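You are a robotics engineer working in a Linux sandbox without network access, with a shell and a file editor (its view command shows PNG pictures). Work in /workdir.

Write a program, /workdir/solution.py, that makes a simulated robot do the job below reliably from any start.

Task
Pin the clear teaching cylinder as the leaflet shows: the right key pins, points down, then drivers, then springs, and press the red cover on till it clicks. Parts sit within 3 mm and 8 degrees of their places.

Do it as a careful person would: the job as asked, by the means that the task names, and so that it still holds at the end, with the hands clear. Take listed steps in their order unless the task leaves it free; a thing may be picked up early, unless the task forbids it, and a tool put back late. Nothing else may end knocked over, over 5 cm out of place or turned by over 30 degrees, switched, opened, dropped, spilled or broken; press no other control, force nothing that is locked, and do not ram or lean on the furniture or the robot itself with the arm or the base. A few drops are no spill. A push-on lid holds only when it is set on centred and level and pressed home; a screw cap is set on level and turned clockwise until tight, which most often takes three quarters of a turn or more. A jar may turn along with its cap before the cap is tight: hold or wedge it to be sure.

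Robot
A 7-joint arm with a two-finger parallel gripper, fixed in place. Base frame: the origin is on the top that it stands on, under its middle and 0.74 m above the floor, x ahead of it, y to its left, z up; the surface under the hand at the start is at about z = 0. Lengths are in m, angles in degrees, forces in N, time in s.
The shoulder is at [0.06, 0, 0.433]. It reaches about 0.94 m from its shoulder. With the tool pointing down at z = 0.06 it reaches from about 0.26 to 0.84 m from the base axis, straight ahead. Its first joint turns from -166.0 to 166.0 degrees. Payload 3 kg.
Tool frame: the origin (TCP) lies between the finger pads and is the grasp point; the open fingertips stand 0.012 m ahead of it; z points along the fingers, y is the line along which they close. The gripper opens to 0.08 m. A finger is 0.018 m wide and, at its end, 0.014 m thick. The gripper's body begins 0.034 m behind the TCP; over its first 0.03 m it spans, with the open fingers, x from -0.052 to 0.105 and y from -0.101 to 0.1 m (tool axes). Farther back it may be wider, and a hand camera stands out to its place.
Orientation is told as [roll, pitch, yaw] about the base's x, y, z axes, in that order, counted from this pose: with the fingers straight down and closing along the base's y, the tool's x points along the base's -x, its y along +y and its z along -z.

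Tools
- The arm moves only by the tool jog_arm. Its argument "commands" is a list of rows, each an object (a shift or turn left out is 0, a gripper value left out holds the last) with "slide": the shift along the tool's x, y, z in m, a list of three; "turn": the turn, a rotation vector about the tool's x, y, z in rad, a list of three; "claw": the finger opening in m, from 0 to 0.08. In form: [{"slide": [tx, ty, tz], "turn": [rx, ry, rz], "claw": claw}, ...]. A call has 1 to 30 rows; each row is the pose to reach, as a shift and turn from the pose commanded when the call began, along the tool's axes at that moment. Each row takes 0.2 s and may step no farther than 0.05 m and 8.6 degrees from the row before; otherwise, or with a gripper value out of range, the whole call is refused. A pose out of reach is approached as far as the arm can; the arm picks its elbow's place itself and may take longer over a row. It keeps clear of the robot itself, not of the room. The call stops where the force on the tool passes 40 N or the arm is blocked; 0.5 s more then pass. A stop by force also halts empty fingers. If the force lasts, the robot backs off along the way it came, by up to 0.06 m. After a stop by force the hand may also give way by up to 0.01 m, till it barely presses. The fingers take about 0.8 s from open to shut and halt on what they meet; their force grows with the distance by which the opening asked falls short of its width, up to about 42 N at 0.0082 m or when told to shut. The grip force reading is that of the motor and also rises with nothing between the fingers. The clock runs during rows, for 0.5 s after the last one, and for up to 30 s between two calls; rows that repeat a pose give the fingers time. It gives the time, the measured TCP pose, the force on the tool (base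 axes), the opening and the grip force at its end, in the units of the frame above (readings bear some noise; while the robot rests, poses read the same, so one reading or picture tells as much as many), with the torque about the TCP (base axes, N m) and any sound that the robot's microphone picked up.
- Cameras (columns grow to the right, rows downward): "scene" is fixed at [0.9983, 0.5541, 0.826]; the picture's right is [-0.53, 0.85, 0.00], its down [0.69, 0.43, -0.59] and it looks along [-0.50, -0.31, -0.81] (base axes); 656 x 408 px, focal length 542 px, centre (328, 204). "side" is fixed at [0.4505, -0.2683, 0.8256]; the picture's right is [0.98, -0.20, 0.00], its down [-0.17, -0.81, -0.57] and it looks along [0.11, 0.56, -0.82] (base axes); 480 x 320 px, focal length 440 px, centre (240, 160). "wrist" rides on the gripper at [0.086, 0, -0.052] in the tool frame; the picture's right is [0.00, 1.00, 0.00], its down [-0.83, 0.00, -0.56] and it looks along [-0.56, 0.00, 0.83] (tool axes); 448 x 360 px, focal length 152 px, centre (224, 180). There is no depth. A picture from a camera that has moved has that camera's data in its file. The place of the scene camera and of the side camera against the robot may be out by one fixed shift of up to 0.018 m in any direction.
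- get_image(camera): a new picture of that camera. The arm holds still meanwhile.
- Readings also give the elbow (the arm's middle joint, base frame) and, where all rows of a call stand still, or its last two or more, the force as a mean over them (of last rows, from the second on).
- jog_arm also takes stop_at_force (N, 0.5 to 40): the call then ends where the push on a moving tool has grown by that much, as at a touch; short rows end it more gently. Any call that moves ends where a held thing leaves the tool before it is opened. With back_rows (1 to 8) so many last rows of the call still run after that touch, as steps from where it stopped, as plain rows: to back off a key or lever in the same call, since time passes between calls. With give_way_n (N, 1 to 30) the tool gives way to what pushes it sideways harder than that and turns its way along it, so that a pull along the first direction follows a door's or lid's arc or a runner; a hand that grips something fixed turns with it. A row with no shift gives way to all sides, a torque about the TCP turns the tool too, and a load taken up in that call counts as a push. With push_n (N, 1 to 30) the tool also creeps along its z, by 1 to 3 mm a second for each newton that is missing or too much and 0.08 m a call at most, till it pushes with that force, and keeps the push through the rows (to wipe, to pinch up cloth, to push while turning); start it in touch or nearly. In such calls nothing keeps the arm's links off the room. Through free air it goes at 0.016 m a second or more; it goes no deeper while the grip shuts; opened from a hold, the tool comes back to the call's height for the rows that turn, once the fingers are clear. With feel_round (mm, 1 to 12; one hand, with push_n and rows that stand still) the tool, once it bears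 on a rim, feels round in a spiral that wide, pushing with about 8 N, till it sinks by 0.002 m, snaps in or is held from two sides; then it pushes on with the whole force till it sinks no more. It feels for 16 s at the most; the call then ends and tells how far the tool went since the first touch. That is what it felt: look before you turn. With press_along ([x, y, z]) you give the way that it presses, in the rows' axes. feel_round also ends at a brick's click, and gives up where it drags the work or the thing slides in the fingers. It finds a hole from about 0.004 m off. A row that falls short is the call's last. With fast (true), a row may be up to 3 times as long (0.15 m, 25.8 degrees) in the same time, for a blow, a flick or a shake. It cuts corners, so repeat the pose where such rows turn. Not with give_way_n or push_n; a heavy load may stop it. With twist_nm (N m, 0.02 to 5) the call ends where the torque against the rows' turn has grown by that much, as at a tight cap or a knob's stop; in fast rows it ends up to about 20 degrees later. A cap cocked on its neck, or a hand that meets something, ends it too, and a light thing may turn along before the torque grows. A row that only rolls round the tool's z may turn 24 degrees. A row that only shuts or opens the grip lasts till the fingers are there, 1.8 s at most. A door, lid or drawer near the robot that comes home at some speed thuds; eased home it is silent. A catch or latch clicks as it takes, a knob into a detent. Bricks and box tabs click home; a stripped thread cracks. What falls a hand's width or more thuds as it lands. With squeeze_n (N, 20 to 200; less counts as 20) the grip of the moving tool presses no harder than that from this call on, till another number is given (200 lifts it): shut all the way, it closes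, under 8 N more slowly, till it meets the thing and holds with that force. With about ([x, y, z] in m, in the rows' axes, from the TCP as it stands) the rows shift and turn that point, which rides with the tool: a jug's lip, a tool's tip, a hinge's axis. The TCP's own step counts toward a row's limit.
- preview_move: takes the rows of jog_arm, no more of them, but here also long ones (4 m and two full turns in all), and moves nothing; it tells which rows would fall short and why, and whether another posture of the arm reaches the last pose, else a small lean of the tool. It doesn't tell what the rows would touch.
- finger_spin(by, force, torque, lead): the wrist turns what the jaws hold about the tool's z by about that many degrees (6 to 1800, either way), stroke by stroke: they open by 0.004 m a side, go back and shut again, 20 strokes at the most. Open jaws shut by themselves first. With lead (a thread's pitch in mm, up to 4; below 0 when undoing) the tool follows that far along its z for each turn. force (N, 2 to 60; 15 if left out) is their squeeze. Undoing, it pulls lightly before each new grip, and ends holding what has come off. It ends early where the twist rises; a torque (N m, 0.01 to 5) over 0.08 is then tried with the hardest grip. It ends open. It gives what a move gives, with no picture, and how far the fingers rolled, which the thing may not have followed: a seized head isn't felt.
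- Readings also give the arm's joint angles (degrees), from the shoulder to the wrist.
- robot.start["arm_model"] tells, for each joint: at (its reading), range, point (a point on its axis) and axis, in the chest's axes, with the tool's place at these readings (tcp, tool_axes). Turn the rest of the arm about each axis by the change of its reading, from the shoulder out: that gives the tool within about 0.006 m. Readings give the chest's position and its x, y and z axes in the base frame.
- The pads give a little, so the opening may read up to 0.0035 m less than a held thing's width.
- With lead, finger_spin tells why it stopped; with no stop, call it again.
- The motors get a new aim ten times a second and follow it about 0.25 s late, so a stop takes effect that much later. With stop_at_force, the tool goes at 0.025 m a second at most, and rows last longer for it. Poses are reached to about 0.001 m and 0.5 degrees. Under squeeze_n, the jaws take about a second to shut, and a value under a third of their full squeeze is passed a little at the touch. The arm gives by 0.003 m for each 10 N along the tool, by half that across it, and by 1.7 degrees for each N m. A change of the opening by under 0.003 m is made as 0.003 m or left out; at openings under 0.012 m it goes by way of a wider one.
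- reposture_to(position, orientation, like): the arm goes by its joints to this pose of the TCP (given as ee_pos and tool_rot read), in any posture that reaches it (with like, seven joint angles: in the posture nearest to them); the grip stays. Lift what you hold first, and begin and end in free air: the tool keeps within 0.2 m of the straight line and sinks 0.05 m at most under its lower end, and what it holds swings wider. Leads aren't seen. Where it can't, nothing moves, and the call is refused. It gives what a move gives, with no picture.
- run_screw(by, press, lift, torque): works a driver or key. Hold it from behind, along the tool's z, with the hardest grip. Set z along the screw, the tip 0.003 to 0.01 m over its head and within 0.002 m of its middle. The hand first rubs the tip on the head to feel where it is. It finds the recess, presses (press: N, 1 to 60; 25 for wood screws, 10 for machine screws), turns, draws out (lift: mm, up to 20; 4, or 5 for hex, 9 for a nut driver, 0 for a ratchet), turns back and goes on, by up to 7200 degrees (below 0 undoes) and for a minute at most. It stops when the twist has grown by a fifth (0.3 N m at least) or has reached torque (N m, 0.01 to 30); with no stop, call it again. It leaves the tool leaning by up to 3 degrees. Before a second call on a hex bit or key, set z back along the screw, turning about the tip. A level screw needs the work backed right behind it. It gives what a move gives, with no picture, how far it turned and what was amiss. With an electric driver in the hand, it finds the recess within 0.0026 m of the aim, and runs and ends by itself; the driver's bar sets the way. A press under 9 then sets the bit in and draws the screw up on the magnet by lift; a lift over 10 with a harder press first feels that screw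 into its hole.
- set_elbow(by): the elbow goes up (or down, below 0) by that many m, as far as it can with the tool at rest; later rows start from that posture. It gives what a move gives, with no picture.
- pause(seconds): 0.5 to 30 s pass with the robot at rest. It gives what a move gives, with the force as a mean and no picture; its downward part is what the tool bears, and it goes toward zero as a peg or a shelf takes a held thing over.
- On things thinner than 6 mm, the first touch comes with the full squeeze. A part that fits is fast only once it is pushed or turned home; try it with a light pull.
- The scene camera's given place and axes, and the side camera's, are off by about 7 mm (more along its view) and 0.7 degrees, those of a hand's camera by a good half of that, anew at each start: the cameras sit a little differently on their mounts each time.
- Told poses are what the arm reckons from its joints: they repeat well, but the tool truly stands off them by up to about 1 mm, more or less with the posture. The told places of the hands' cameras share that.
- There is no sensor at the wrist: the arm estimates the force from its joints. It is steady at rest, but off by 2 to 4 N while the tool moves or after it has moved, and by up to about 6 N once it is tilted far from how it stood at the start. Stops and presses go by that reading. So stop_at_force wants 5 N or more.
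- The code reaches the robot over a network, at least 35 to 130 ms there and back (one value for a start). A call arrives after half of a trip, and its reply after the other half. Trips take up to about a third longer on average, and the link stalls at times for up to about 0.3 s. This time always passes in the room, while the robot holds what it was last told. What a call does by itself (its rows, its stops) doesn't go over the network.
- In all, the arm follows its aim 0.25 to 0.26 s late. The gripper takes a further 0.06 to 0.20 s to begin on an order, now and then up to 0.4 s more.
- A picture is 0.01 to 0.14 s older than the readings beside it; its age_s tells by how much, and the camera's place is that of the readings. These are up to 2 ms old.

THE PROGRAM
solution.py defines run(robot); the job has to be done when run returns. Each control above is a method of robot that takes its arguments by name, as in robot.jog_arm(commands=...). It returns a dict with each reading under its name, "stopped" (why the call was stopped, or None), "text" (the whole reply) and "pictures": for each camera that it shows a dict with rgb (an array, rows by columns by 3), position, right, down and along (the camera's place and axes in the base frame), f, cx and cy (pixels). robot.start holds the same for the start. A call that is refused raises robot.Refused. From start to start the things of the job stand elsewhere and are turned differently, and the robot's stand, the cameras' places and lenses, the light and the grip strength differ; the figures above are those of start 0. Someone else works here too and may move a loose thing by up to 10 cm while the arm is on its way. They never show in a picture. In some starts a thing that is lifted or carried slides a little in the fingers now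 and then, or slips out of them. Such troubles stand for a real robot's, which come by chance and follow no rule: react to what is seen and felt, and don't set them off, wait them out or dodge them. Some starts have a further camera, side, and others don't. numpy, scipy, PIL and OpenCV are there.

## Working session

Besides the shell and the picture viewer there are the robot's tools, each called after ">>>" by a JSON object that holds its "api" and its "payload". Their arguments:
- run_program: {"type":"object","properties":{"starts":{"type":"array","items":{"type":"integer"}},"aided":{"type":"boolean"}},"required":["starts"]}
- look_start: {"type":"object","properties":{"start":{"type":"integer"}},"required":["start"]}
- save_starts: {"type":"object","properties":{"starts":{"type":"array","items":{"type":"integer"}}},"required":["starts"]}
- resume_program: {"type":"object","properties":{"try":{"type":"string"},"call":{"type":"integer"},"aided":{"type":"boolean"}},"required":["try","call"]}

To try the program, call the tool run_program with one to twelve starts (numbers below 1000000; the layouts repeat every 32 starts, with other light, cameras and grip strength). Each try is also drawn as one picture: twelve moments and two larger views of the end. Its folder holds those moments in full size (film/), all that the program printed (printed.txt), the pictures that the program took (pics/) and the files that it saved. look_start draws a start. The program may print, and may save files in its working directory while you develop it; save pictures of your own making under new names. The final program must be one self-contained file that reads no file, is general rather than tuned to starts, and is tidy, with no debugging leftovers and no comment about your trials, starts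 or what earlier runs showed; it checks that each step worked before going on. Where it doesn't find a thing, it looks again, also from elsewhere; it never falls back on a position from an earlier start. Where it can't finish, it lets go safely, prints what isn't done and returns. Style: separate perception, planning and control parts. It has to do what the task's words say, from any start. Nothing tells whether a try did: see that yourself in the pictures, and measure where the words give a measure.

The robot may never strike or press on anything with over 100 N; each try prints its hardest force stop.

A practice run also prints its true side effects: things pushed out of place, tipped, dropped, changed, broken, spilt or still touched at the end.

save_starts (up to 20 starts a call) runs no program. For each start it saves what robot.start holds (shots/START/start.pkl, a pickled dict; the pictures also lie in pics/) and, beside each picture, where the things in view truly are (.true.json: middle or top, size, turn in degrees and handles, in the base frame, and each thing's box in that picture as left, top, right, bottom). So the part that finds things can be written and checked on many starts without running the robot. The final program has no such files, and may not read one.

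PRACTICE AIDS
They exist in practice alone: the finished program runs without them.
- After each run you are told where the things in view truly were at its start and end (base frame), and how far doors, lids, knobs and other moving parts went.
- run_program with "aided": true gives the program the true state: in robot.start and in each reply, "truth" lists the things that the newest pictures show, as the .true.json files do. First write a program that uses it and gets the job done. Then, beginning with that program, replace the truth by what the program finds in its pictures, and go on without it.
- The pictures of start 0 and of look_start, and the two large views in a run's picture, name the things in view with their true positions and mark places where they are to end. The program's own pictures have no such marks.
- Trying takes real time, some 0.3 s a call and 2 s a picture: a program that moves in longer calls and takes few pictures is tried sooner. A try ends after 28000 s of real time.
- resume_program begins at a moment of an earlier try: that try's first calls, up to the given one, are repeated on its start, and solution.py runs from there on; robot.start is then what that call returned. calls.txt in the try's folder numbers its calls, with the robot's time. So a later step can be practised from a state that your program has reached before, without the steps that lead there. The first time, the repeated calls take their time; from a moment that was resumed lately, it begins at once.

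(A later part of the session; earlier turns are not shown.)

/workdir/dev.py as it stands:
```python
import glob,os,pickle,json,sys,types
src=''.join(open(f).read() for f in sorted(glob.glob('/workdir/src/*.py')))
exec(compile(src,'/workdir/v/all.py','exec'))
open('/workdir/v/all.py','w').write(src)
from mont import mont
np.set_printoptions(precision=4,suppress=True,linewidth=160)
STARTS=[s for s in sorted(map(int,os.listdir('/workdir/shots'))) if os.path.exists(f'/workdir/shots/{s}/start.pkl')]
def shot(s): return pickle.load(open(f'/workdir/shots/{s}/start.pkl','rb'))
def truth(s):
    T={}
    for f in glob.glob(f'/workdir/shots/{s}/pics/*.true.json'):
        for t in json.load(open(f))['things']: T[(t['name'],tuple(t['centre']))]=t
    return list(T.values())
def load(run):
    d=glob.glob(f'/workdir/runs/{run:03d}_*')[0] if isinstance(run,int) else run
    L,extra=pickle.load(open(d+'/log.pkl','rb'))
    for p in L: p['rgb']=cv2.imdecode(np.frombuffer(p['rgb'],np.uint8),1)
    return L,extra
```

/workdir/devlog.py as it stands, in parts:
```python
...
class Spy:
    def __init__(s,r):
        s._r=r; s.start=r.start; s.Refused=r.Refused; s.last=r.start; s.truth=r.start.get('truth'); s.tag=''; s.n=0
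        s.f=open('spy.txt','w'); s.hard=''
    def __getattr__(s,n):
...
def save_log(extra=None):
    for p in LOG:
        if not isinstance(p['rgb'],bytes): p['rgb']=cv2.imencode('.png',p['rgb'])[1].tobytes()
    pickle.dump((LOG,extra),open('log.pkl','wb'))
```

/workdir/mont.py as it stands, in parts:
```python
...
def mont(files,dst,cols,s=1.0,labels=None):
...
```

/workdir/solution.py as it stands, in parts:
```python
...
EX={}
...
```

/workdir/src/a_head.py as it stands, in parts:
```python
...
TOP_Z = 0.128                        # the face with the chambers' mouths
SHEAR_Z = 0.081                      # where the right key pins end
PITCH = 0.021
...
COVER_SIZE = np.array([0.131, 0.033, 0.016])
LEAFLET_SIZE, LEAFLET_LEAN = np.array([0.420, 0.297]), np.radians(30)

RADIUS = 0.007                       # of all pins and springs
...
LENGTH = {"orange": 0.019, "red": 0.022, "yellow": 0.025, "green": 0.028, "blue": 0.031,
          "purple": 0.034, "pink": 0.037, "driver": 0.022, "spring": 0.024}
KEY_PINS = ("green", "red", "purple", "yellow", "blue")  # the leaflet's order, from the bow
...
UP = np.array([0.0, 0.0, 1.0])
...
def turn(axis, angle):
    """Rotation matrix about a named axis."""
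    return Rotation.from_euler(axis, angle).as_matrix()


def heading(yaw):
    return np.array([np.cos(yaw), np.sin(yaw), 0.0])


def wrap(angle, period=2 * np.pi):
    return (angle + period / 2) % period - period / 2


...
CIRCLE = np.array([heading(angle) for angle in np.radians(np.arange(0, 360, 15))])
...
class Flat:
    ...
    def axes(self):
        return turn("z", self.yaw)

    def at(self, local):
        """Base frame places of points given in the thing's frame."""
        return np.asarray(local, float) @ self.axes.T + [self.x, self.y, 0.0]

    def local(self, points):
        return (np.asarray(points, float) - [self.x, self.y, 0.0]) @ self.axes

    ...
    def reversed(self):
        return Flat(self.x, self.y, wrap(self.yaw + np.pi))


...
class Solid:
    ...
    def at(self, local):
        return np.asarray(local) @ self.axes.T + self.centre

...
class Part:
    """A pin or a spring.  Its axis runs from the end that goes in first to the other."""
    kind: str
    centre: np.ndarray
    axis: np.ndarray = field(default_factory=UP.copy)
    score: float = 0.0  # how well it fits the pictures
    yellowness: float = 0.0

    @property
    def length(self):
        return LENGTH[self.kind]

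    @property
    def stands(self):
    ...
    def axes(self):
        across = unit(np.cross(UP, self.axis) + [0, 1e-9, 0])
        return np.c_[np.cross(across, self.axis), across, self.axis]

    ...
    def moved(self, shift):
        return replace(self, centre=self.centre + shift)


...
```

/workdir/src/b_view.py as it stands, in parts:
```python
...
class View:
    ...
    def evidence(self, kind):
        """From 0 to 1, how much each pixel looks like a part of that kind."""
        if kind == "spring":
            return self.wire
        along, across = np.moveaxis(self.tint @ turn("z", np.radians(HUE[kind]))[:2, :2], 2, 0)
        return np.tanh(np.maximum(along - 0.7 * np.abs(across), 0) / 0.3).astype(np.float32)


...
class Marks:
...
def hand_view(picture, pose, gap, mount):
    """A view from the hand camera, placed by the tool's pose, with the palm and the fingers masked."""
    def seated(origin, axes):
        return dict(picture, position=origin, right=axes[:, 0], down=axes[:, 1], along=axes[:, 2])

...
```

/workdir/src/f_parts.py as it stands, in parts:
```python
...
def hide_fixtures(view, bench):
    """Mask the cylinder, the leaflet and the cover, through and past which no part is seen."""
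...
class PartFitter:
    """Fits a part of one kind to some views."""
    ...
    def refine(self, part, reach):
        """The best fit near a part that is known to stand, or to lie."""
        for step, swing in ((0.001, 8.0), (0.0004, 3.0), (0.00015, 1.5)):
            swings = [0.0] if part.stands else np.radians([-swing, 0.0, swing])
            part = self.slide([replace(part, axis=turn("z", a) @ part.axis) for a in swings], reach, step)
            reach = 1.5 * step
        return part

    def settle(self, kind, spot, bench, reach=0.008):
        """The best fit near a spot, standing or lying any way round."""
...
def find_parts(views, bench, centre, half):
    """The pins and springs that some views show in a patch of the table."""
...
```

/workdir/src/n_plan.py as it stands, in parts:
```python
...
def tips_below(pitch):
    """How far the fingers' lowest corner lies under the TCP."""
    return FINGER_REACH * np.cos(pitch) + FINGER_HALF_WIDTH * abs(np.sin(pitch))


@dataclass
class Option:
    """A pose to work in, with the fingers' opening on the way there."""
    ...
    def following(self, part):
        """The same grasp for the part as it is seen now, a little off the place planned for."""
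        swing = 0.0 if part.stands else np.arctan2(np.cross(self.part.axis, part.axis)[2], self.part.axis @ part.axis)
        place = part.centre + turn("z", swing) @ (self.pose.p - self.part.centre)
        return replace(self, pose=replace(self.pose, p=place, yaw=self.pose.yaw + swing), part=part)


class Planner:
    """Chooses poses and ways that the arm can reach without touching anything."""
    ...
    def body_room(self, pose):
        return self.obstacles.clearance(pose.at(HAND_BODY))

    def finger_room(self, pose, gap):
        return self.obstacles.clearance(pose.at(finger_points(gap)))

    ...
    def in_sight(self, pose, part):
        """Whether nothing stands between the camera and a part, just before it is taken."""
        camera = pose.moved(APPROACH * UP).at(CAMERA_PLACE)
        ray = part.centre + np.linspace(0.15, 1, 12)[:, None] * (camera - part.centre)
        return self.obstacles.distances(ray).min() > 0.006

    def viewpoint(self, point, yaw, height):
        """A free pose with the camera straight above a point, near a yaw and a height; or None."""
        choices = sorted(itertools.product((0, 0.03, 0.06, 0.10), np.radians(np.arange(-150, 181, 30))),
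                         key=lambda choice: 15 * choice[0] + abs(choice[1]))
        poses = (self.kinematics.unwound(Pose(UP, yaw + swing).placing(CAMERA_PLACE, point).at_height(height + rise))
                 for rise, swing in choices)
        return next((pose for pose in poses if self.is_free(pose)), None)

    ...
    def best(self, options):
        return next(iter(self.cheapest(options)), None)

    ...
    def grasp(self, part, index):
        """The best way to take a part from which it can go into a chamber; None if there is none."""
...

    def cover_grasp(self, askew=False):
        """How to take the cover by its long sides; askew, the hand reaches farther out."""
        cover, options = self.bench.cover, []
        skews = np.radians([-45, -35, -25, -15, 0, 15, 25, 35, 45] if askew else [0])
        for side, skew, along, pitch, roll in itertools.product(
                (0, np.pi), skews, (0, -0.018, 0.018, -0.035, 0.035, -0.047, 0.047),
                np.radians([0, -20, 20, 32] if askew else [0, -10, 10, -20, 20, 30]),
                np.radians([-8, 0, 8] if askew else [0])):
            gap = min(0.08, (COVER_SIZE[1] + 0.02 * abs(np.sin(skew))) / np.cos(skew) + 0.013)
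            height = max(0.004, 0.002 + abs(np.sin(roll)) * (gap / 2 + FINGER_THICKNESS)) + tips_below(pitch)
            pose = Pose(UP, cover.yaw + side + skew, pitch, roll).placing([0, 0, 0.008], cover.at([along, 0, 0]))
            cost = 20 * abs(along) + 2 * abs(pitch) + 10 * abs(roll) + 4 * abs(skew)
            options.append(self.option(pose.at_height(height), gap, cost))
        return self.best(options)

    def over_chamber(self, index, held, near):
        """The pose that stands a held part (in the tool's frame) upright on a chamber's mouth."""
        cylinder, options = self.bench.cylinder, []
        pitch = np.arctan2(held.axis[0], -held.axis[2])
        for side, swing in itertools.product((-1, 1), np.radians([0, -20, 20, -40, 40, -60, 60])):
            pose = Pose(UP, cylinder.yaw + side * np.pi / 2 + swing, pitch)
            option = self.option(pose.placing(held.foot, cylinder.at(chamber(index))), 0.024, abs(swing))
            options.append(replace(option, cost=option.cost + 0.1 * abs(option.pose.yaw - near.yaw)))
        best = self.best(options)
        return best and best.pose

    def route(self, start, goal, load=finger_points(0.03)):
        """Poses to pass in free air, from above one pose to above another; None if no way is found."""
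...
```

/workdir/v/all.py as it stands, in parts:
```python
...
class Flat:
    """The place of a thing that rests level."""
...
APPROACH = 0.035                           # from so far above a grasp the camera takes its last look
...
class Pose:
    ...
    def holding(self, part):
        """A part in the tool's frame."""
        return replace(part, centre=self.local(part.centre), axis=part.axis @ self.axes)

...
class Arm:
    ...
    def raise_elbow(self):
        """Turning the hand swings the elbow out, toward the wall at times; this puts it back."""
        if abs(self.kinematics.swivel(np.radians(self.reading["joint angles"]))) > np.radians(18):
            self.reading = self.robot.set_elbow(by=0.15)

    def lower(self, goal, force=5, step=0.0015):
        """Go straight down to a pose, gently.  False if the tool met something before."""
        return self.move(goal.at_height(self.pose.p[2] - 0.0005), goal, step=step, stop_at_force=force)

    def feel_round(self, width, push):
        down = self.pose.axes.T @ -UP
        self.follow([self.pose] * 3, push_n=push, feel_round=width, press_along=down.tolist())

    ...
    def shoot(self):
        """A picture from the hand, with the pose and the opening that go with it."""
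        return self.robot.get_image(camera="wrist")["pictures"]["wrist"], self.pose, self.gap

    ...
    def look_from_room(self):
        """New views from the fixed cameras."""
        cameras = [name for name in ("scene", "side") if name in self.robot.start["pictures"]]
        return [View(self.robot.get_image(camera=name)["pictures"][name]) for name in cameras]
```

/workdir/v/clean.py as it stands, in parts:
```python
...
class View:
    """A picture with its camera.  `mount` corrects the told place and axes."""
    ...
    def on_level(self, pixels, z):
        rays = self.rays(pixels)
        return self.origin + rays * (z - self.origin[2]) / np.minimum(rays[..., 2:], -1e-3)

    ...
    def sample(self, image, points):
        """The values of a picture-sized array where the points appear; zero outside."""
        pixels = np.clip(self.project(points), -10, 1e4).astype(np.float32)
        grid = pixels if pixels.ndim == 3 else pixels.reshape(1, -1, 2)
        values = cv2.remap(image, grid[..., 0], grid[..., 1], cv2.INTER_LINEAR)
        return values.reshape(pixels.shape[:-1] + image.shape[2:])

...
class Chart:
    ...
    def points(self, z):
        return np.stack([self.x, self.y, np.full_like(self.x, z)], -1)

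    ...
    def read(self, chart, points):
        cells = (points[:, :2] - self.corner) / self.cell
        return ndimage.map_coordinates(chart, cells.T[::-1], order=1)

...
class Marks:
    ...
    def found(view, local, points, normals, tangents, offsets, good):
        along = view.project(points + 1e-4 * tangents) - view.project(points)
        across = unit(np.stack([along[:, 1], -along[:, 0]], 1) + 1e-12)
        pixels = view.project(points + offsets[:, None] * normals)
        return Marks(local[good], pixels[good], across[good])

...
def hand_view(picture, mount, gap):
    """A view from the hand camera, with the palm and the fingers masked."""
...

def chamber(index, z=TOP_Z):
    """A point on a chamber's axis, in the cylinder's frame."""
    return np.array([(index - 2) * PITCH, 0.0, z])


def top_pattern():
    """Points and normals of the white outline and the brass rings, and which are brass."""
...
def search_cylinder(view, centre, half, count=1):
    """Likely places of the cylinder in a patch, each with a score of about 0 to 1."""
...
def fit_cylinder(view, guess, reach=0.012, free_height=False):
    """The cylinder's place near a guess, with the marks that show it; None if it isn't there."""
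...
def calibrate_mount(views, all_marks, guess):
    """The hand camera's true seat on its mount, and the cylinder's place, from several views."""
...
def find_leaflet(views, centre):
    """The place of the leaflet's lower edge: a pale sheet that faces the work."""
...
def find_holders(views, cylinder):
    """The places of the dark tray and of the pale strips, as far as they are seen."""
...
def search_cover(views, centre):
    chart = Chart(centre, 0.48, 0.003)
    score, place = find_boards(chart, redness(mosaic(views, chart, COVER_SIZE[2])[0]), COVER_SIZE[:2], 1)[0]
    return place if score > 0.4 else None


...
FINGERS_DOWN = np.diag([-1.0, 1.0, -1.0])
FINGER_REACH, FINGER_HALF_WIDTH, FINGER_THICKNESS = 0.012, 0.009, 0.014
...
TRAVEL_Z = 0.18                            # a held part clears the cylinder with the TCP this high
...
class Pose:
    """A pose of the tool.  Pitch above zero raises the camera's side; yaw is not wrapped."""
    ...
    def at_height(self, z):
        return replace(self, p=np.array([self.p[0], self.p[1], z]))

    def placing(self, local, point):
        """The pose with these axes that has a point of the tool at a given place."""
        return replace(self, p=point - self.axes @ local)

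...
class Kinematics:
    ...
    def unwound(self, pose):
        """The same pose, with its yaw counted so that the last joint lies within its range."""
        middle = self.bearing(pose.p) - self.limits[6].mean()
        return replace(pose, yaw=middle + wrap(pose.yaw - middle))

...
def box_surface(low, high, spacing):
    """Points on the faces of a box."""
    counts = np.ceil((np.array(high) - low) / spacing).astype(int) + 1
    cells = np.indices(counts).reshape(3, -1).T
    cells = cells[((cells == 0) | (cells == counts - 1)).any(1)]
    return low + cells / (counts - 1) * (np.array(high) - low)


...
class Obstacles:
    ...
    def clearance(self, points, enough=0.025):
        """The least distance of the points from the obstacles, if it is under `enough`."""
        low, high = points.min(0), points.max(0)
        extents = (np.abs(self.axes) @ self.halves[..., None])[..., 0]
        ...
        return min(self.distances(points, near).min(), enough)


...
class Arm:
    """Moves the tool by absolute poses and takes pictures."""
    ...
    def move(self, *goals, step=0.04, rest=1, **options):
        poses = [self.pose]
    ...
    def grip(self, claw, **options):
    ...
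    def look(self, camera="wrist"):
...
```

```bash
cd /workdir && python3 - <<'E'
s=open('src/n_plan.py').read()
old=s[s.index('    def cover_grasp('):s.index('    def over_chamber')]
s=s.replace(old,'''    def cover_grasp(self):
        """How to take the cover by its long sides; None if there is no way."""
        cover, options = self.bench.cover, []
        for side, along, pitch, gap in itertools.product(
                (0, np.pi), (0, -0.018, 0.018, -0.035, 0.035), np.radians([0, -10, 10, -20, 20, 30]), (0.048, 0.040)):
            pose = Pose(UP, cover.yaw + side, pitch).placing([0, 0, 0.008], cover.at([along, 0, 0]))
            cost = 20 * abs(along) + 2 * abs(pitch) + 100 * (0.048 - gap)
            options.append(self.option(pose.at_height(0.004 + tips_below(pitch)), gap, cost))
        return self.best(options)

    def cover_drag(self):
        """A pose with the shut fingers on the cover, and a shift that draws it to a handier place."""
        cover, options = self.bench.cover, []
        outward = self.kinematics.bearing(cover.at([0, 0, 0]))
        for swing, along, pitch in itertools.product(
                np.radians([0, -25, 25, -50, 50]), (0, -0.015, 0.015, -0.03, 0.03), np.radians([20, 30, 40, 50, -20])):
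            pose = Pose(UP, outward + swing + np.pi * (pitch < 0), pitch)
            tip = [-np.sign(pitch) * FINGER_HALF_WIDTH, 0, FINGER_REACH]
            options.append(self.option(pose.placing(tip, cover.at([along, 0, COVER_SIZE[2]])), 0.0,
                                       40 * abs(along) + abs(swing) + abs(pitch)))
        touch = self.best(options)
        if touch is None:
            return None
        top = cover.at(box_surface(*np.array([[-1, -1, 0.7], [1, 1, 1]]) * COVER_SIZE / 2, 0.006))
        for length, swing in itertools.product((0.05, 0.035, 0.02), np.radians([0, -25, 25, -50, 50, -75, 75])):
            shift = -length * heading(outward + swing)
            if self.body_room(touch.pose.moved(shift)) > 0.004 and all(
                    self.obstacles.clearance(top + share * shift) > 0.005 for share in (0.5, 1.0, 1.2)):
                return touch.pose, shift
        return None

    def over_top(self, held, near):
        """The pose that has the held cover (in the tool's frame) seated on the cylinder."""
        cylinder, poses = self.bench.cylinder, []
        for side in (0, np.pi):
            roll, pitch, yaw = Rotation.from_matrix(
                turn("z", cylinder.yaw + side) @ held.axes.T @ FINGERS_DOWN).as_euler("xyz")
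            pose = Pose(UP, yaw, pitch, roll).placing(held.centre, cylinder.at([0, 0, COVER_SEAT_Z]))
            poses.append(self.kinematics.unwound(pose))
        return min(filter(self.reaches, poses), key=lambda pose: abs(pose.yaw - near.yaw), default=None)

''')
open('src/n_plan.py','w').write(s)
s=open('src/a_head.py').read()
s=s.replace('''LEAFLET_SIZE, LEAF''','''COVER_SEAT_Z = 0.129                 # its middle, once it is down over the cylinder's top
LEAFLET_SIZE, LEAF''',1)
s=s.replace('''@dataclass
class Bench:''','''def seated(kind, index, cylinder):
    """A part where it belongs, in a chamber."""
    head = SHEAR_Z + {"driver": LENGTH["driver"], "spring": LENGTH["driver"] + LENGTH["spring"]}.get(kind, 0.0)
    return Part(kind, cylinder.at(chamber(index, head - LENGTH[kind] / 2)))


@dataclass
class Bench:''')
ch='''def chamber(index, z=TOP_Z):
    """A point on a chamber's axis, in the cylinder's frame."""
    return np.array([(index - 2) * PITCH, 0.0, z])


'''
s=s.replace('def seated(',ch+'def seated(')
open('src/a_head.py','w').write(s)
c=open('src/c_cyl.py').read().replace(ch,'')
c=c.rstrip()+'''


def calibrate(shots, guess):
    """The mount and the cylinder's place from pictures of the hand camera; None if they don't agree."""
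    mount = np.zeros(6)
    for first in (True, False, False):
        views = [hand_view(*shot, mount) for shot in (shots[:4] if first else shots)]
        fits = [fit_cylinder(view, guess, 0.016 if first else 0.004, first) for view in views]
        seen = [(view, fit[1]) for view, fit in zip(views, fits) if fit]
        if len(seen) < (2 if first else 3):
            return None
        mount, guess, miss = calibrate_mount(*zip(*seen), guess)
    return (mount, guess) if miss < 0.35 else None


'''
open('src/c_cyl.py','w').write(c)
s=open('src/f_parts.py').read()
s+='''

def refit_part(views, part, bench):
    """A part's exact place from near views, the last of them the nearest; None if it isn't there."""
    fitter, nearest = PartFitter(views, part.kind), PartFitter(views[-1:], part.kind)
    fit, other = fitter.refine(part, 0.005), fitter.settle(part.kind, part.centre, bench)
    if len(views) > 1 and other.score > 1.15 * fit.score:
        fit = other
    near_fit = nearest.refine(fit, 0.003)
    if near_fit.score < (0.35 if part.kind == "spring" else 0.12):
        return None
    is_better = part.kind == "spring" or np.linalg.norm(near_fit.centre - fit.centre) > 0.0025
    return replace(near_fit if is_better else fit, score=max(part.score, near_fit.score))


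def shows_in_chamber(view, part):
    """Whether a part's upper end is seen through the cylinder's clear wall."""
    face = part.head + np.r_[0.002 * CIRCLE[::4], 0.004 * CIRCLE[::2]]
    return view.sample(view.evidence(part.kind), face).mean() > (0.65 if part.kind == "spring" else 0.35)


'''
open('src/f_parts.py','w').write(s)
E
cat > src/q_job.py <<'E'
class GaveUp(Exception):
    """The job can't go on; the text says why."""


class Job:
    """The steps of the leaflet, each checked and, if need be, tried again."""

    def __init__(self, robot):
        self.arm = Arm(robot)
        self.bench = None
        self.steps = [(kind, n % 5) for n, kind in enumerate(KEY_PINS + ("driver",) * 5 + ("spring",) * 5)]
        self.surveys = 0
        self.taken_from = None  # the grasp of what is in the fingers

    def planner(self, without=None):
        return Planner(self.arm.kinematics, self.bench, without)

    def rise(self):
        return self.arm.move(self.arm.pose.at_height(max(TRAVEL_Z, self.arm.pose.p[2])))

    def travel(self, goal, claw=None, **load):
        """Go up, across and down to a pose.  False if the arm didn't get there."""
        way = self.planner().route(self.arm.pose, goal, **load)
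        if way is None or (self.arm.pose.p[2] < TRAVEL_Z - 0.005 and not self.rise()):
            return False
        if not self.arm.move(*way[1:], claw=claw):
            return False
        self.arm.raise_elbow()
        return goal.p[2] > TRAVEL_Z - 0.001 or self.arm.move(goal)

    # ---- Finding things ----

    def find_cylinder(self):
        """Find the cylinder from the room, then calibrate the hand camera on it."""
        arm = self.arm
        arm.move(arm.pose.at_height(max(0.31, arm.pose.p[2])))
        room = [View(arm.robot.start["pictures"]["scene"])]
        for _ in range(3):
            places = [found for view in room for found in search_cylinder(view, view.on_level(view.centre, 0.05), 0.4, 2)]
            for _, place in sorted(places, key=lambda found: -found[0])[:2]:
                shots = self.circle_cylinder(place, room)
                if shots:
                    return shots
            arm.move(arm.kinematics.unwound(Pose(0.35 * heading(arm.kinematics.bearing(arm.pose.p)) + 0.45 * UP, arm.pose.yaw)))
            room = arm.look_from_room()
        raise GaveUp("the cylinder was not found")

    def circle_cylinder(self, place, room):
        """Pictures of the cylinder from four sides; None if it isn't at that place."""
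        arm, bearing = self.arm, self.arm.kinematics.bearing(place.at([0, 0, 0]))
        if not arm.move(arm.kinematics.unwound(Pose(place.at([0, 0, 0.30]), bearing))):
            return None
        overview = arm.shoot()
        score, place = search_cylinder(hand_view(*overview, arm.mount), [place.x, place.y], 0.12)[0]
        if score < 0.15:
            return None
        shots = []
        for swing in np.radians([-90, 0, 90, 180]):
            arm.move(arm.kinematics.unwound(Pose(place.at([0, 0, 0.20]), bearing + swing)))
            arm.raise_elbow()
            shots.append(arm.shoot())
        fit = calibrate(shots, place)
        if fit is None:
            arm.move(arm.pose.at_height(0.31))
            return None
        arm.mount, place = fit
        views = [hand_view(*shot, arm.mount) for shot in shots + [overview]]
        self.bench = Bench(place, find_leaflet(views + room[:1], [place.x, place.y]))
        return shots

    def tour(self):
        """Pictures from points all round the cylinder; each tour takes other points."""
        cylinder, kinematics, shots = self.bench.cylinder, self.arm.kinematics, []
        spread, twist = ((1.0, 0.0), (1.4, 0.5), (0.75, -1.0), (1.2, -0.5))[self.surveys % 4]
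        self.surveys += 1
        for angle in np.radians(np.arange(0, 360, 45)) + twist:
            point = cylinder.at([0.22 * spread * np.cos(angle), 0.13 * spread * np.sin(angle) - 0.045, 0])
            bearing = kinematics.bearing(point)
            pose = self.planner().viewpoint(point - 0.03 * heading(bearing + twist), bearing + twist, 0.20)
            if pose and self.travel(pose, claw=0.08):
                shots.append(self.arm.shoot())
        return shots

    def survey(self, shots):
        """Bring the bench up to date from pictures taken all over it."""
        bench = self.bench
        centre, bench.cover = [bench.cylinder.x, bench.cylinder.y], None
        views = [hide_fixtures(hand_view(*shot, self.arm.mount), bench) for shot in shots]
        if not views:
            raise GaveUp("the arm can't get to where it sees the table")
        if len(bench.trays) + len(bench.strips) < 3:
            bench.trays, bench.strips = find_holders(views, bench.cylinder)
        bench.cover = search_cover(views, centre)
        parts = find_parts([hide_fixtures(view, bench) for view in views], bench, centre, 0.46)
        springs = sorted((part for part in parts if part.kind == "spring"), key=lambda part: -part.score)
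        wanted = sum(kind == "spring" for kind, _ in self.steps)
        bench.parts = [part for part in parts if part.kind != "spring"] + springs[:wanted]

    def prepare(self):
        shots = self.find_cylinder() + self.tour()
        self.arm.mount, self.bench.cylinder = calibrate(shots, self.bench.cylinder) or (self.arm.mount, self.bench.cylinder)
        self.survey(shots)

    def check_cylinder(self, view):
        """Bring the cylinder's place up to date from a view of its top."""
        cylinder = self.bench.cylinder
        if (view.origin - cylinder.at([0, 0, TOP_Z]))[2] < 0.05:
            return
        fit = fit_cylinder(view, cylinder, 0.008)
        if fit is None:
            fit = fit_cylinder(view, search_cylinder(view, [cylinder.x, cylinder.y], 0.12)[0][1], 0.004)
        if fit:
            self.bench.cylinder = min((fit[0], fit[0].reversed()), key=lambda p: abs(wrap(p.yaw - cylinder.yaw)))

    # ---- Pins and springs ----

    def choose(self, kind, index):
        """The grasp of a part of that kind, and the part as it is listed; None if there is none."""
        kinds = ("driver", "yellow") if kind == "driver" else (kind,)
        parts = [part for part in self.bench.parts if part.kind in kinds]
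        parts.sort(key=lambda part: -part.yellowness if kind == "yellow" else -part.score)
        for part in parts[:1] if kind in KEY_PINS else parts:
            option = self.planner(part).grasp(part, index)
            if option:
                return option, part
        return None

    def approach(self, option, listed):
        """Look at a part from above and from near its grasp.  The grasp made exact, or None."""
        planner, part, views = self.planner(listed), option.part, []
        above = planner.viewpoint(part.centre, option.pose.yaw, 0.16)
        if above and self.travel(above, claw=option.gap):
            views.append(self.arm.look())
        if not self.travel(option.pose.moved(APPROACH * UP), claw=option.gap):
            return None
        if planner.in_sight(option.pose, part) or not views:
            views.append(self.arm.look())
        seen = refit_part(views, part, self.bench)
        self.bench.parts.remove(listed)
        if seen is None:
            return None
        exact = option.following(seen)
        if (np.linalg.norm(seen.centre - part.centre) > 0.004 or seen.axis @ part.axis < 0.98
                or planner.finger_room(exact.pose, exact.gap) < 0.0):
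            self.bench.parts.append(seen)
            return None
        return exact

    def holds(self, width):
        return -0.0035 < self.arm.gap - width < 0.0015

    def pick(self, option):
        """Take a part and lift it.  The part in the tool's frame, or None."""
        arm = self.arm
        if arm.lower(option.pose, force=8, step=0.004) or arm.pose.p[2] < option.pose.p[2] + 0.002:
            arm.grip(0.0, squeeze_n=25 if option.part.stands else 35)
            held, self.taken_from = arm.pose.holding(option.part), option
            if self.holds(2 * RADIUS) and arm.move(arm.pose.moved(0.015 * UP), arm.pose.at_height(TRAVEL_Z)):
                return held
        return None

    def insert(self, held, index):
        """Carry a held part to a chamber and let it in.  False if it didn't get there."""
        arm = self.arm
        mouth = self.planner().over_chamber(index, held, arm.pose)
        if mouth is None or not self.travel(mouth.at_height(TRAVEL_Z)):
            return False
        for attempt in range(4):
            self.check_cylinder(arm.look())
            if not self.holds(2 * RADIUS):
                return False
            mouth = mouth.placing(held.foot, self.bench.cylinder.at(chamber(index)))
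            inside = mouth.at_height(TOP_Z + tips_below(mouth.pitch) + 0.0015)
            if arm.lower(mouth.moved(0.003 * UP), step=0.004) and not arm.lower(inside):
                arm.feel_round(4 + attempt, 6)
            if arm.pose.p[2] < inside.p[2] + 0.002 and self.holds(2 * RADIUS):
                arm.grip(0.021)
                self.taken_from = None
                return self.rise()
            self.rise()
        return False

    def is_in(self, kind, index):
        """Whether the part that was let go is in its chamber."""
        view = self.arm.look()
        self.check_cylinder(view)
        return shows_in_chamber(view, seated(kind, index, self.bench.cylinder))

    def let_go(self):
        """Put what is in the fingers back where it came from, and lift the hand."""
        arm, option, self.taken_from = self.arm, self.taken_from, None
        if option and arm.gap > 0.008 and arm.pose.p[2] > option.pose.p[2] + 0.003:
            if self.travel(option.pose.moved(APPROACH * UP)):
                arm.lower(option.pose, step=0.003)
        if option:
            arm.grip(max(option.gap, arm.gap + 0.006))
        self.rise()

    def fill(self, kind, index):
        """Get one part into a chamber."""
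        for _ in range(10):
            choice = self.choose(kind, index)
            if choice is None:
                self.survey(self.tour())
                continue
            option = self.approach(*choice)
            if option is None:
                continue
            held = self.pick(option)
            if held and self.insert(held, index):
                self.is_in(kind, index)
                return
            self.let_go()
            self.survey(self.tour())
        raise GaveUp(f"no {kind} could be put into chamber {index + 1}")

    def work(self):
        self.prepare()
        while self.steps:
            self.fill(*self.steps[0])
            del self.steps[0]
        self.put_cover_on()
E
cat > body.py <<'E'


import functools,traceback
OUT=open('out.txt','w');EX={}
def fmt(x):
    if isinstance(x,Part): return '%s%s(%s %.2f)'%(x.kind,'' if x.stands else '_%.0f'%np.degrees(np.arctan2(x.axis[1],x.axis[0])),' '.join('%.1f'%v for v in x.centre*1e3),x.score)
    if isinstance(x,Option): return 'opt[%s %s g%.0f]'%(fmt(x.part),fmt(x.pose),x.gap*1e3)
    if isinstance(x,Pose): return 'P(%s|%.0f %.0f %.0f)'%(' '.join('%.1f'%v for v in x.p*1e3),*np.degrees([x.yaw,x.pitch,x.roll]))
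    if isinstance(x,Flat): return 'F(%.1f %.1f %.1f)'%(x.x*1e3,x.y*1e3,np.degrees(x.yaw))
    if isinstance(x,Solid): return 'S(%s|%s)'%(' '.join('%.1f'%v for v in x.centre*1e3),' '.join('%.1f'%v for v in Rotation.from_matrix(x.axes).as_euler('xyz',degrees=True)))
    if isinstance(x,(list,tuple)): return '['+' '.join(map(fmt,x))+']' if len(x)<4 and not any(isinstance(y,dict) for y in x) else '[%d]'%len(x)
    if isinstance(x,(View,Bench)): return ''
    if isinstance(x,float): return '%.4f'%x
    return str(x)[:60]
def say(*a): print(*a,file=OUT,flush=True)
DEPTH=[]
def trace(cls,name,spy,quiet=False):
    f=getattr(cls,name)
    @functools.wraps(f)
    def g(self,*a,**k):
        DEPTH.append(name);spy.tag='/'.join(DEPTH);n=spy.n
        try: r=f(self,*a,**k)
        finally: DEPTH.pop();spy.tag='/'.join(DEPTH)
        if not(quiet and r): say(' '*len(DEPTH)+name,'#%d-%d'%(n,spy.n),*map(fmt,a),'->',fmt(r),*EXTRA.get(name,lambda *_:())(self,spy,a,r))
        return r
    setattr(cls,name,g)
def near_truth(spy,p):
    T=spy.truth or []
    if not T: return None
    return min(T,key=lambda t:np.linalg.norm(np.array(t['centre'])-p))
def x_app(j,spy,a,r):
    t=r and near_truth(spy,r.part.centre)
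    return ('err',((r.part.centre-t['centre'])@r.pose.axes*1e3).round(1),t['name'][:6]) if t else ()
def x_sur(j,spy,a,r):
    b=j.bench;f=lambda p:p and (p.x,p.y,p.yaw)
    EX.update(mount=j.arm.mount,cyl=f(b.cylinder),leaflet=f(b.leaflet),trays=[f(t) for t in b.trays],strips=[f(t) for t in b.strips]);EX.setdefault('cover',f(b.cover))
    return [fmt(b.cylinder),fmt(b.cover),len(b.trays),len(b.strips),*map(fmt,b.parts)]
def x_cyl(j,spy,a,r):
    T=[t for t in spy.truth or [] if t['centre'][2]>.135 and j.arm.gap<.016]
    return [fmt(j.bench.cylinder),*['inhand %s tilt %s'%((j.arm.pose.local(t['centre'])*1e3).round(1),t['tilt']) for t in T]]
def x_arm(arm,spy,a,r): return [fmt(arm.pose),arm.reading['force'],str(arm.reading['stopped'])[:60]]
EXTRA=dict(approach=x_app,survey=x_sur,check_cylinder=x_cyl,feel_round=x_arm,lower=x_arm,move=x_arm)
def setup(robot):
    spy=Spy(robot)
    for n,f in list(vars(Job).items()):
        if callable(f) and n not in('__init__','planner','holds','work'): trace(Job,n,spy,n in('travel','rise','choose'))
    trace(Arm,'feel_round',spy);trace(Arm,'lower',spy,True);trace(Arm,'move',spy,True)
    return spy
def dev_run(robot,main):
    spy=setup(robot)
    try: main(spy)
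    except Exception: say(traceback.format_exc());print(traceback.format_exc()[-600:])
    finally: save_log(EX)
E
cp body.py devtrace.py
python3 - <<'E'
s=open('/workdir/devlog.py').read()
s=s.replace("s.f=open('spy.txt','w')","s.f=open('spy.txt','w')")
open('/workdir/devlog.py','w').write(s)
E
cat > build.sh <<'E'
#!/bin/bash
cd /workdir; cat src/*.py > v/clean.py
if [ "$1" = clean ]; then cp v/clean.py solution.py; else cat v/clean.py devlog.py devtrace.py ${1:-body.py} > solution.py; fi
python3 -m py_compile solution.py
E
cat > body.py <<'E'
def main(r):
    j=Job(r);j.put_cover_on=lambda:None;j.work()
def run(robot): dev_run(robot,main)
E
./build.sh; ls runs/011_start16
```

```text
calls.txt
film
film.png
log.pkl
out.txt
pics
printed.txt
solution.py
```

>>> {"api": "run_program", "payload": {"starts": [1,10], "aided": true}}

```text
start 1: the program ran to its end; ended at 570 s after 388 calls; force stops 0; side effects: none; picture: runs/012_start1/film.png
truly, at the start (base frame, m): green key pin middle [0.616, -0.323, 0.018], turned 0.0 degrees; brass driver pin middle [0.338, -0.368, 0.015], turned -16.0 degrees; pin spring middle [0.613, -0.441, 0.012], turned 24.0 degrees; red key pin middle [0.528, -0.323, 0.015], turned 0.0 degrees; brass driver pin middle [0.349, -0.327, 0.015], turned -16.0 degrees; pin spring middle [0.723, -0.386, 0.016], turned 1.0 degrees; purple key pin middle [0.567, -0.438, 0.017], turned -107.0 degrees; brass driver pin middle [0.361, -0.287, 0.015], turned -16.0 degrees; pin spring middle [0.722, -0.344, 0.016], turned 1.0 degrees; yellow key pin middle [0.572, -0.323, 0.017], turned 0.0 degrees; brass driver pin middle [0.372, -0.246, 0.015], turned -16.0 degrees; pin spring middle [0.721, -0.302, 0.016], turned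 1.0 degrees; blue key pin middle [0.454, -0.414, 0.016], turned 135.0 degrees; brass driver pin middle [0.383, -0.206, 0.015], turned -16.0 degrees; pin spring middle [0.734, -0.161, 0.012], turned -85.0 degrees; red spring cover middle [0.847, -0.27, 0.008], turned 158.0 degrees
truly, at the end (base frame, m): green key pin middle [0.521, -0.214, 0.067], turned -1.0 degrees; brass driver pin middle [0.564, -0.214, 0.092], turned -82.0 degrees; pin spring middle [0.613, -0.441, 0.012], turned 24.0 degrees; red key pin middle [0.543, -0.214, 0.07], turned 11.0 degrees; brass driver pin middle [0.542, -0.214, 0.092], turned -80.0 degrees; pin spring middle [0.723, -0.386, 0.016], turned 1.0 degrees; purple key pin middle [0.563, -0.215, 0.064], turned 176.0 degrees; brass driver pin middle [0.521, -0.214, 0.092], turned -93.0 degrees; pin spring middle [0.722, -0.344, 0.016], turned 1.0 degrees; yellow key pin middle [0.585, -0.214, 0.069], turned 1.0 degrees; pin spring middle [0.721, -0.302, 0.016], turned 1.0 degrees; blue key pin middle [0.606, -0.214, 0.066], turned 60.0 degrees; brass driver pin middle [0.585, -0.214, 0.092], turned -67.0 degrees; pin spring middle [0.734, -0.161, 0.012], turned -85.0 degrees; red spring cover middle [0.847, -0.27, 0.008], turned 158.0 degrees; pink key pin middle [0.594, -0.372, 0.023], turned 0.0 degrees
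t recent call last):
  File "solution.py", line 1625, in dev_run
    try: main(spy)
         ~~~~^^^^^
  File "solution.py", line 1629, in main
    j=Job(r);j.put_cover_on=lambda:None;j.work()
                                        ~~~~~~^^
  File "solution.py", line 1542, in work
    self.fill(*self.steps[0])
    ~~~~~~~~~^^^^^^^^^^^^^^^^
  File "solution.py", line 1596, in g
    try: r=f(self,*a,**k)
           ~^^^^^^^^^^^^^
  File "solution.py", line 1537, in fill
    raise GaveUp(f"no {kind} could be put into chamber {index + 1}")
<run_path>.GaveUp: no driver could be put into chamber 5

start 10: the program ran to its end; ended at 465 s after 308 calls; force stops 0; side effects: none; picture: runs/012_start10/film.png
truly, at the start (base frame, m): green key pin middle [0.572, 0.249, 0.018], turned 41.0 degrees; brass driver pin middle [0.369, 0.057, 0.015], turned 48.0 degrees; pin spring middle [0.765, 0.284, 0.012], turned 122.0 degrees; red key pin middle [0.505, 0.192, 0.015], turned 41.0 degrees; brass driver pin middle [0.338, 0.085, 0.015], turned 48.0 degrees; pin spring middle [0.577, 0.345, 0.016], turned 46.0 degrees; purple key pin middle [0.629, 0.156, 0.017], turned 178.0 degrees; brass driver pin middle [0.307, 0.113, 0.015], turned 48.0 degrees; pin spring middle [0.547, 0.375, 0.016], turned 46.0 degrees; yellow key pin middle [0.539, 0.221, 0.017], turned 41.0 degrees; brass driver pin middle [0.276, 0.141, 0.015], turned 48.0 degrees; pin spring middle [0.517, 0.404, 0.016], turned 46.0 degrees; blue key pin middle [0.538, 0.055, 0.016], turned 83.0 degrees; brass driver pin middle [0.375, 0.139, 0.011], turned 96.0 degrees; pin spring middle [0.48, 0.487, 0.007], turned -167.0 degrees; red spring cover middle [0.694, 0.354, 0.008],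 turned 151.0 degrees
truly, at the end (base frame, m): green key pin middle [0.416, 0.254, 0.067], turned 61.0 degrees; brass driver pin middle [0.431, 0.268, 0.092], turned 144.0 degrees; pin spring middle [0.475, 0.313, 0.115], turned -137.0 degrees; red key pin middle [0.43, 0.268, 0.07], turned 31.0 degrees; brass driver pin middle [0.446, 0.283, 0.092], turned 147.0 degrees; pin spring middle [0.431, 0.268, 0.115], turned 121.0 degrees; purple key pin middle [0.445, 0.283, 0.064], turned -99.0 degrees; brass driver pin middle [0.476, 0.313, 0.092], turned 130.0 degrees; pin spring middle [0.446, 0.282, 0.115], turned -34.0 degrees; yellow key pin middle [0.46, 0.297, 0.069], turned 34.0 degrees; brass driver pin middle [0.46, 0.298, 0.092], turned 147.0 degrees; pin spring middle [0.46, 0.298, 0.115], turned 76.0 degrees; blue key pin middle [0.476, 0.313, 0.066], turned -169.0 degrees; brass driver pin middle [0.416, 0.254, 0.092], turned 168.0 degrees; pin spring middle [0.416, 0.254, 0.115], turned 150.0 degrees; red spring cover middle [0.694, 0.354, 0.008], turned 151.0 degrees
```

```bash
cd /workdir && cat > rep.py <<'E'
import sys,re,glob
# compact report of a run: rep.py 012 [start]
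for d in sorted(glob.glob(f'runs/{sys.argv[1]}_start'+(sys.argv[2] if sys.argv[2:] else '*'))):
    o=open(d+'/out.txt').read().split('\n');sp=open(d+'/spy.txt').read().split('\n')
    c=lambda r:sum(bool(re.search(r,l)) for l in o)
    print(d[5:],'fill',c(r'^fill'),'feel',c('feel_round'),'survey',c(r'^ *survey'),'appNone',c('approach .*-> None'),'pickNone',c('pick .*-> None'),'insF',c('insert .*-> False'),'isinF',c('is_in .*-> False'),'travelF',c('travel .*-> False'),'moveF',c(' move .*-> False'),'elbow',sum(' set ' in l[:9] for l in sp),'heard',[(l.split()[0],re.findall('heard: (\w+)',l)[0]) for l in sp if 'heard' in l],'hard',re.findall(r'(\d+), the hardest at (\d+)',''.join(sp))[-1:],'left',[l.split()[0] for l in sp if re.search('slid|slip|left the|leaves',l)],[l for l in o if 'Error' in l or 'GaveUp:' in l])
E
python3 rep.py 012 2>/dev/null; grep -E 'approach' runs/012_start10/out.txt | sed 's/.*err/err/' | tr '\n' ' '; echo; grep -n -E 'feel|is_in.*False|move|travel' runs/012_start10/out.txt | cut -c1-200; echo; head -8 runs/012_start1/out.txt | cut -c1-900; grep -n -A14 'fill.*driver 3' runs/012_start1/out.txt | cut -c1-330
```

```text
012_start1 fill 9 feel 2 survey 12 appNone 0 pickNone 0 insF 1 isinF 0 travelF 1 moveF 5 elbow 4 heard [('187', 'thud')] hard [] left ['187'] ['<run_path>.GaveUp: no driver could be put into chamber 5']
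012_start10 fill 15 feel 2 survey 2 appNone 1 pickNone 0 insF 0 isinF 1 travelF 0 moveF 3 elbow 1 heard [] hard [] left [] []
err [-1.  -0.1 -0. ] green  err [-1.3  0.1  0. ] red ke err [-0.8  0.   0. ] purple err [-1.2  0.1  0.5] yellow err [-0.5  0.1  0.5] blue k err [-0.3  0.   0. ] brass  err [-0.3 -0.1  0. ] brass  err [0.1 0.2 0. ] brass  err [-0.8  0.1 -0.2] brass  err [-0.4 -0.3 -0.1] brass  err [-1.1  0.3 -0.4] pin sp  approach #217-225 opt[spring(764.7 285.5 12.0 0.69) P(764.7 285.5 22.0|75 0 0) g28] spring(764.7 285.5 12.0 0.69) -> None err [-1.3  0.2  0. ] pin sp err [ 0.3 -0.9 -0. ] pin sp err [-1.   0.2 -0.1] pin sp err [-1.4  0.9  0.4] pin sp 
16:   move #54-55 P(430.7 268.0 152.4|135 -0 0) P(430.7 268.0 141.5|135 -0 0) -> False P(430.4 268.5 145.4|135 -1 0) [-0.6, -0.4, -1.1] stopped in row 10: the force on the tool changed by as much 
18:  feel_round #55-56 4 6 -> None P(429.8 268.2 140.4|135 -0 0) [-0.2, -0.5, -0.5] stopped in row 3: it sank and bears again, or is held from t
33:   move #89-90 P(460.3 298.7 154.0|135 0 0) P(460.3 298.7 141.5|135 0 0) -> False P(459.9 298.6 147.7|135 0 -0) [0.8, 0.0, -1.6] stopped in row 9: the force on the tool changed by as much a
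35:  feel_round #90-91 4 6 -> None P(459.5 298.6 140.4|135 -0 0) [0.4, 0.3, -0.5] stopped in row 3: it sank and bears again, or is held from t
43:   move #106-107 P(475.2 312.8 178.7|135 0 0) P(475.2 312.8 160.2|135 0 0) -> False P(476.1 312.5 162.6|135 0 0) [0.1, -0.6, -1.6] stopped in row 8: the force on the tool changed by as much a
112: is_in #276-277 spring 3 -> False

  circle_cylinder #1-12 F(564.5 -232.1 0.0) [] -> [4]
 find_cylinder #0-12 -> [4]
 tour #12-30 -> [8]
 survey #30-30 [12] -> None F(565.1 -214.8 0.1) F(847.1 -270.1 158.4) 1 2 red(528.0 -323.3 15.0 0.55) green(616.2 -323.5 18.0 0.48) blue(454.5 -414.1 15.5 0.64) orange(484.6 -324.3 13.5 0.54) purple(567.2 -438.1 17.0 0.58) yellow(573.2 -323.4 16.5 0.45) driver(360.6 -287.2 15.0 0.51) driver(372.1 -246.6 15.0 0.46) driver(349.7 -327.4 15.0 0.49) pink(594.7 -374.0 22.5 0.30) driver(338.4 -367.9 15.0 0.47) driver(383.3 -206.0 15.0 0.40) spring(720.8 -302.0 16.0 0.63) spring(723.0 -385.7 16.0 0.63) spring(734.5 -161.6 12.0 0.61) spring(613.7 -440.7 12.0 0.58) spring(721.8 -343.5 16.0 0.56)
prepare #0-30 -> None
 approach #30-38 opt[green(616.2 -323.5 18.0 0.48) P(616.2 -323.5 30.0|90 0 0) g28] green(616.2 -323.5 18.0 0.48) -> opt[green(616.2 -322.6 18.0 0.53) P(616.2 -322.6 30.0|90 0 0) g28] err [-0.4 -0.2 -0. ] green 
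 pick #38-41 opt[green(616.2 -322.6 18.0 0.53) P(616.2 -322.6 30.0|90 0 0) g28] -> green_37(0.1 -0.3 12.3 0.53)
  check_cylinder #43-43  -> None F(565.3 -214.8 0.1) inhand [ 0.4  0.1 12.1] tilt 0
88:fill #176-222 driver 3 -> None
89- choose #222-222 driver 4 -> None
90- tour #222-239 -> [8]
91- survey #239-239 [8] -> None F(563.9 -214.3 -0.2) F(843.6 -268.9 158.5) 1 2 orange_174(484.9 -323.4 17.0 0.52) driver_65(412.8 -223.3 7.0 0.57) pink(593.9 -374.0 22.5 0.31) spring(721.0 -301.4 16.0 0.67) spring(722.0 -343.7 16.0 0.67) spring(723.0 -385.4 16.0 0.66) spring(734.3 -161.6 12.0 0.60) spring(613.9 -440.2 12.0 0.58)
92- choose #239-239 driver 4 -> None
93- tour #239-256 -> [8]
94- survey #256-256 [8] -> None F(563.9 -214.3 -0.2) F(846.9 -270.4 158.3) 1 2 orange(484.7 -322.8 13.5 0.50) driver_-114(413.0 -223.5 7.0 0.51) pink(594.2 -372.8 22.5 0.32) spring(722.4 -343.9 16.0 0.68) spring(721.6 -301.9 16.0 0.65) spring(723.5 -385.4 16.0 0.63) spring(613.9 -440.7 12.0 0.58) spring(734.7 -161.7 12.0 0.56)
95- choose #256-256 driver 4 -> None
96- tour #256-272 -> [8]
97- survey #272-272 [8] -> None F(563.9 -214.3 -0.2) F(846.6 -269.7 158.5) 1 2 orange_-170(486.0 -322.9 17.0 0.53) driver_65(412.6 -222.9 7.0 0.54) pink(594.3 -373.6 22.5 0.32) spring(723.2 -385.9 16.0 0.67) spring(722.0 -343.7 16.0 0.63) spring(733.9 -161.9 12.0 0.62) spring(721.0 -301.8 16.0 0.59) spring(613.5 -440.9 12.0 0.58
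98- choose #272-272 driver 4 -> None
99- tour #272-288 -> [8]
100- survey #288-288 [8] -> None F(563.9 -214.3 -0.2) F(846.6 -270.8 158.1) 1 2 orange(484.9 -322.5 13.5 0.52) driver_66(412.6 -223.6 7.0 0.52) pink(593.6 -372.4 22.5 0.34) spring(722.4 -343.7 16.0 0.69) spring(723.0 -385.6 16.0 0.67) spring(721.5 -301.8 16.0 0.64) spring(613.0 -440.8 12.0 0.59) spring(734.5 -161.7 12.0 0.55)
101- choose #288-288 driver 4 -> None
102- tour #288-305 -> [8]
```

```bash
cd /workdir && sed -n 72,87p runs/012_start1/out.txt | cut -c1-260; grep -E '^(18[3-9]|190) ' runs/012_start1/spy.txt | cut -c1-330; cat > t36.py <<'E'
from data import *
L,E=load('runs/012_start1')
S=[p for p in L if 186<p['call']<207][:8]
mont([p['rgb'] for p in S],'v/a.png',4,1,[p['call'] for p in S])
c=Flat(*E['cyl']);print(c.local([.4126,-.2235,0]))
E
python3 t36.py
```

```text
 is_in #175-176 driver 2 -> True
fill #159-176 driver 2 -> None
 approach #176-183 opt[driver(372.1 -246.6 15.0 0.46) P(372.1 -246.6 25.5|-8 0 0) g28] driver(372.1 -246.6 15.0 0.46) -> opt[driver(372.2 -246.1 15.0 0.47) P(372.2 -246.1 25.5|-8 0 0) g28] err [-0.2 -0.1  0. ] brass 
 pick #183-186 opt[driver(372.2 -246.1 15.0 0.47) P(372.2 -246.1 25.5|-8 0 0) g28] -> driver_-90(0.7 0.3 10.8 0.47)
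   move #186-187 P(584.3 -215.0 180.0|-90 0 0) -> False P(428.3 -239.1 179.6|-29 0 -0) [-0.6, -1.1, -0.4] stopped in row 4: the held thing left the tool; the commande
  travel #186-187 P(584.3 -215.0 180.0|-90 0 0) -> False
 insert #186-187 driver_-90(0.7 0.3 10.8 0.47) 3 -> False
 let_go #187-189 -> None
 tour #189-205 -> [8]
 survey #205-205 [8] -> None F(563.6 -214.3 -0.2) F(846.7 -270.8 158.3) 1 2 orange(485.0 -322.3 13.5 0.53) driver_63(413.1 -223.7 7.0 0.52) driver(383.3 -205.9 15.0 0.44) pink(594.7 -372.5 22.5 0.33) spring(722.0 -344.1 16.0 0.69) spring(723.0 -385.8 16.0 0.69
 approach #205-212 opt[driver(383.3 -205.9 15.0 0.44) P(383.3 -205.9 25.5|142 0 0) g28] driver(383.3 -205.9 15.0 0.44) -> opt[driver(383.4 -205.6 15.0 0.51) P(383.4 -205.6 25.5|142 0 0) g28] err [ 0.1 -0.5  0. ] brass 
 pick #212-215 opt[driver(383.4 -205.6 15.0 0.51) P(383.4 -205.6 25.5|142 0 0) g28] -> driver_117(0.1 0.2 11.2 0.51)
  check_cylinder #217-217  -> None F(564.0 -214.2 -0.3) inhand [-0.1  0.1 11.3] tilt 1
 insert #215-221 driver_117(0.1 0.2 11.2 0.51) 3 -> True
  check_cylinder #222-222  -> None F(563.9 -214.3 -0.2)
 is_in #221-222 driver 3 -> True
183 img 48 fill/approach
184 jog fill/pick/lower/move 292.8 [0.3727, -0.2465, 0.0258] [-0.1, 0.0, -7.7] [-0.1, -0.8, 1.9] 0.0285 [-37.5, 39.8, 1.1, 145.7, 8.9, -5.6, -37.8] {'stop_at_force': 8}
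185 jog fill/pick 293.9 [0.3728, -0.2465, 0.0258] [-0.1, 0.0, -7.7] [-0.2, -1.1, 1.9] 0.0133 [-37.5, 39.8, 1.1, 145.7, 8.9, -5.6, -37.8] {'squeeze_n': 25}
186 jog fill/pick/move 295.9 [0.3723, -0.2465, 0.18] [-0.1, 0.0, -7.6] [-1.6, -2.1, -2.0] 0.0133 [-29.6, 8.3, -7.8, 156.1, 3.7, 15.7, -33.2] 
187 jog fill/insert/travel/move 297.0 [0.4283, -0.2391, 0.1796] [-0.3, 0.3, -29.3] [-0.6, -1.1, -0.4] 0.0 [-22.2, 12.8, -9.6, 148.4, 5.5, 19.4, -7.5]  heard: thud stopped in row 4: the held thing left the tool; the commanded pose is now the measured one
188 jog fill/let_go 298.1 [0.4282, -0.2388, 0.1797] [-0.2, 0.3, -29.1] [-1.2, -1.0, -0.9] 0.0281 [-22.3, 12.7, -9.5, 148.5, 5.6, 19.3, -7.7] 
189 jog fill/let_go/rise/move 299.1 [0.4282, -0.2388, 0.1796] [-0.2, 0.3, -29.1] [-1.3, -1.1, -1.0] 0.0281 [-22.3, 12.7, -9.5, 148.5, 5.6, 19.3, -7.7] 
190 jog fill/tour/travel/move 302.9 [0.8261, -0.0987, 0.1999] [0.1, 0.3, 76.0] [-1.3, -1.5, -1.4] 0.0796 [-15.1, 58.9, 12.8, 61.9, -12.9, 60.5, -78.0] 
[-0.1513 -0.0098  0.    ]
```

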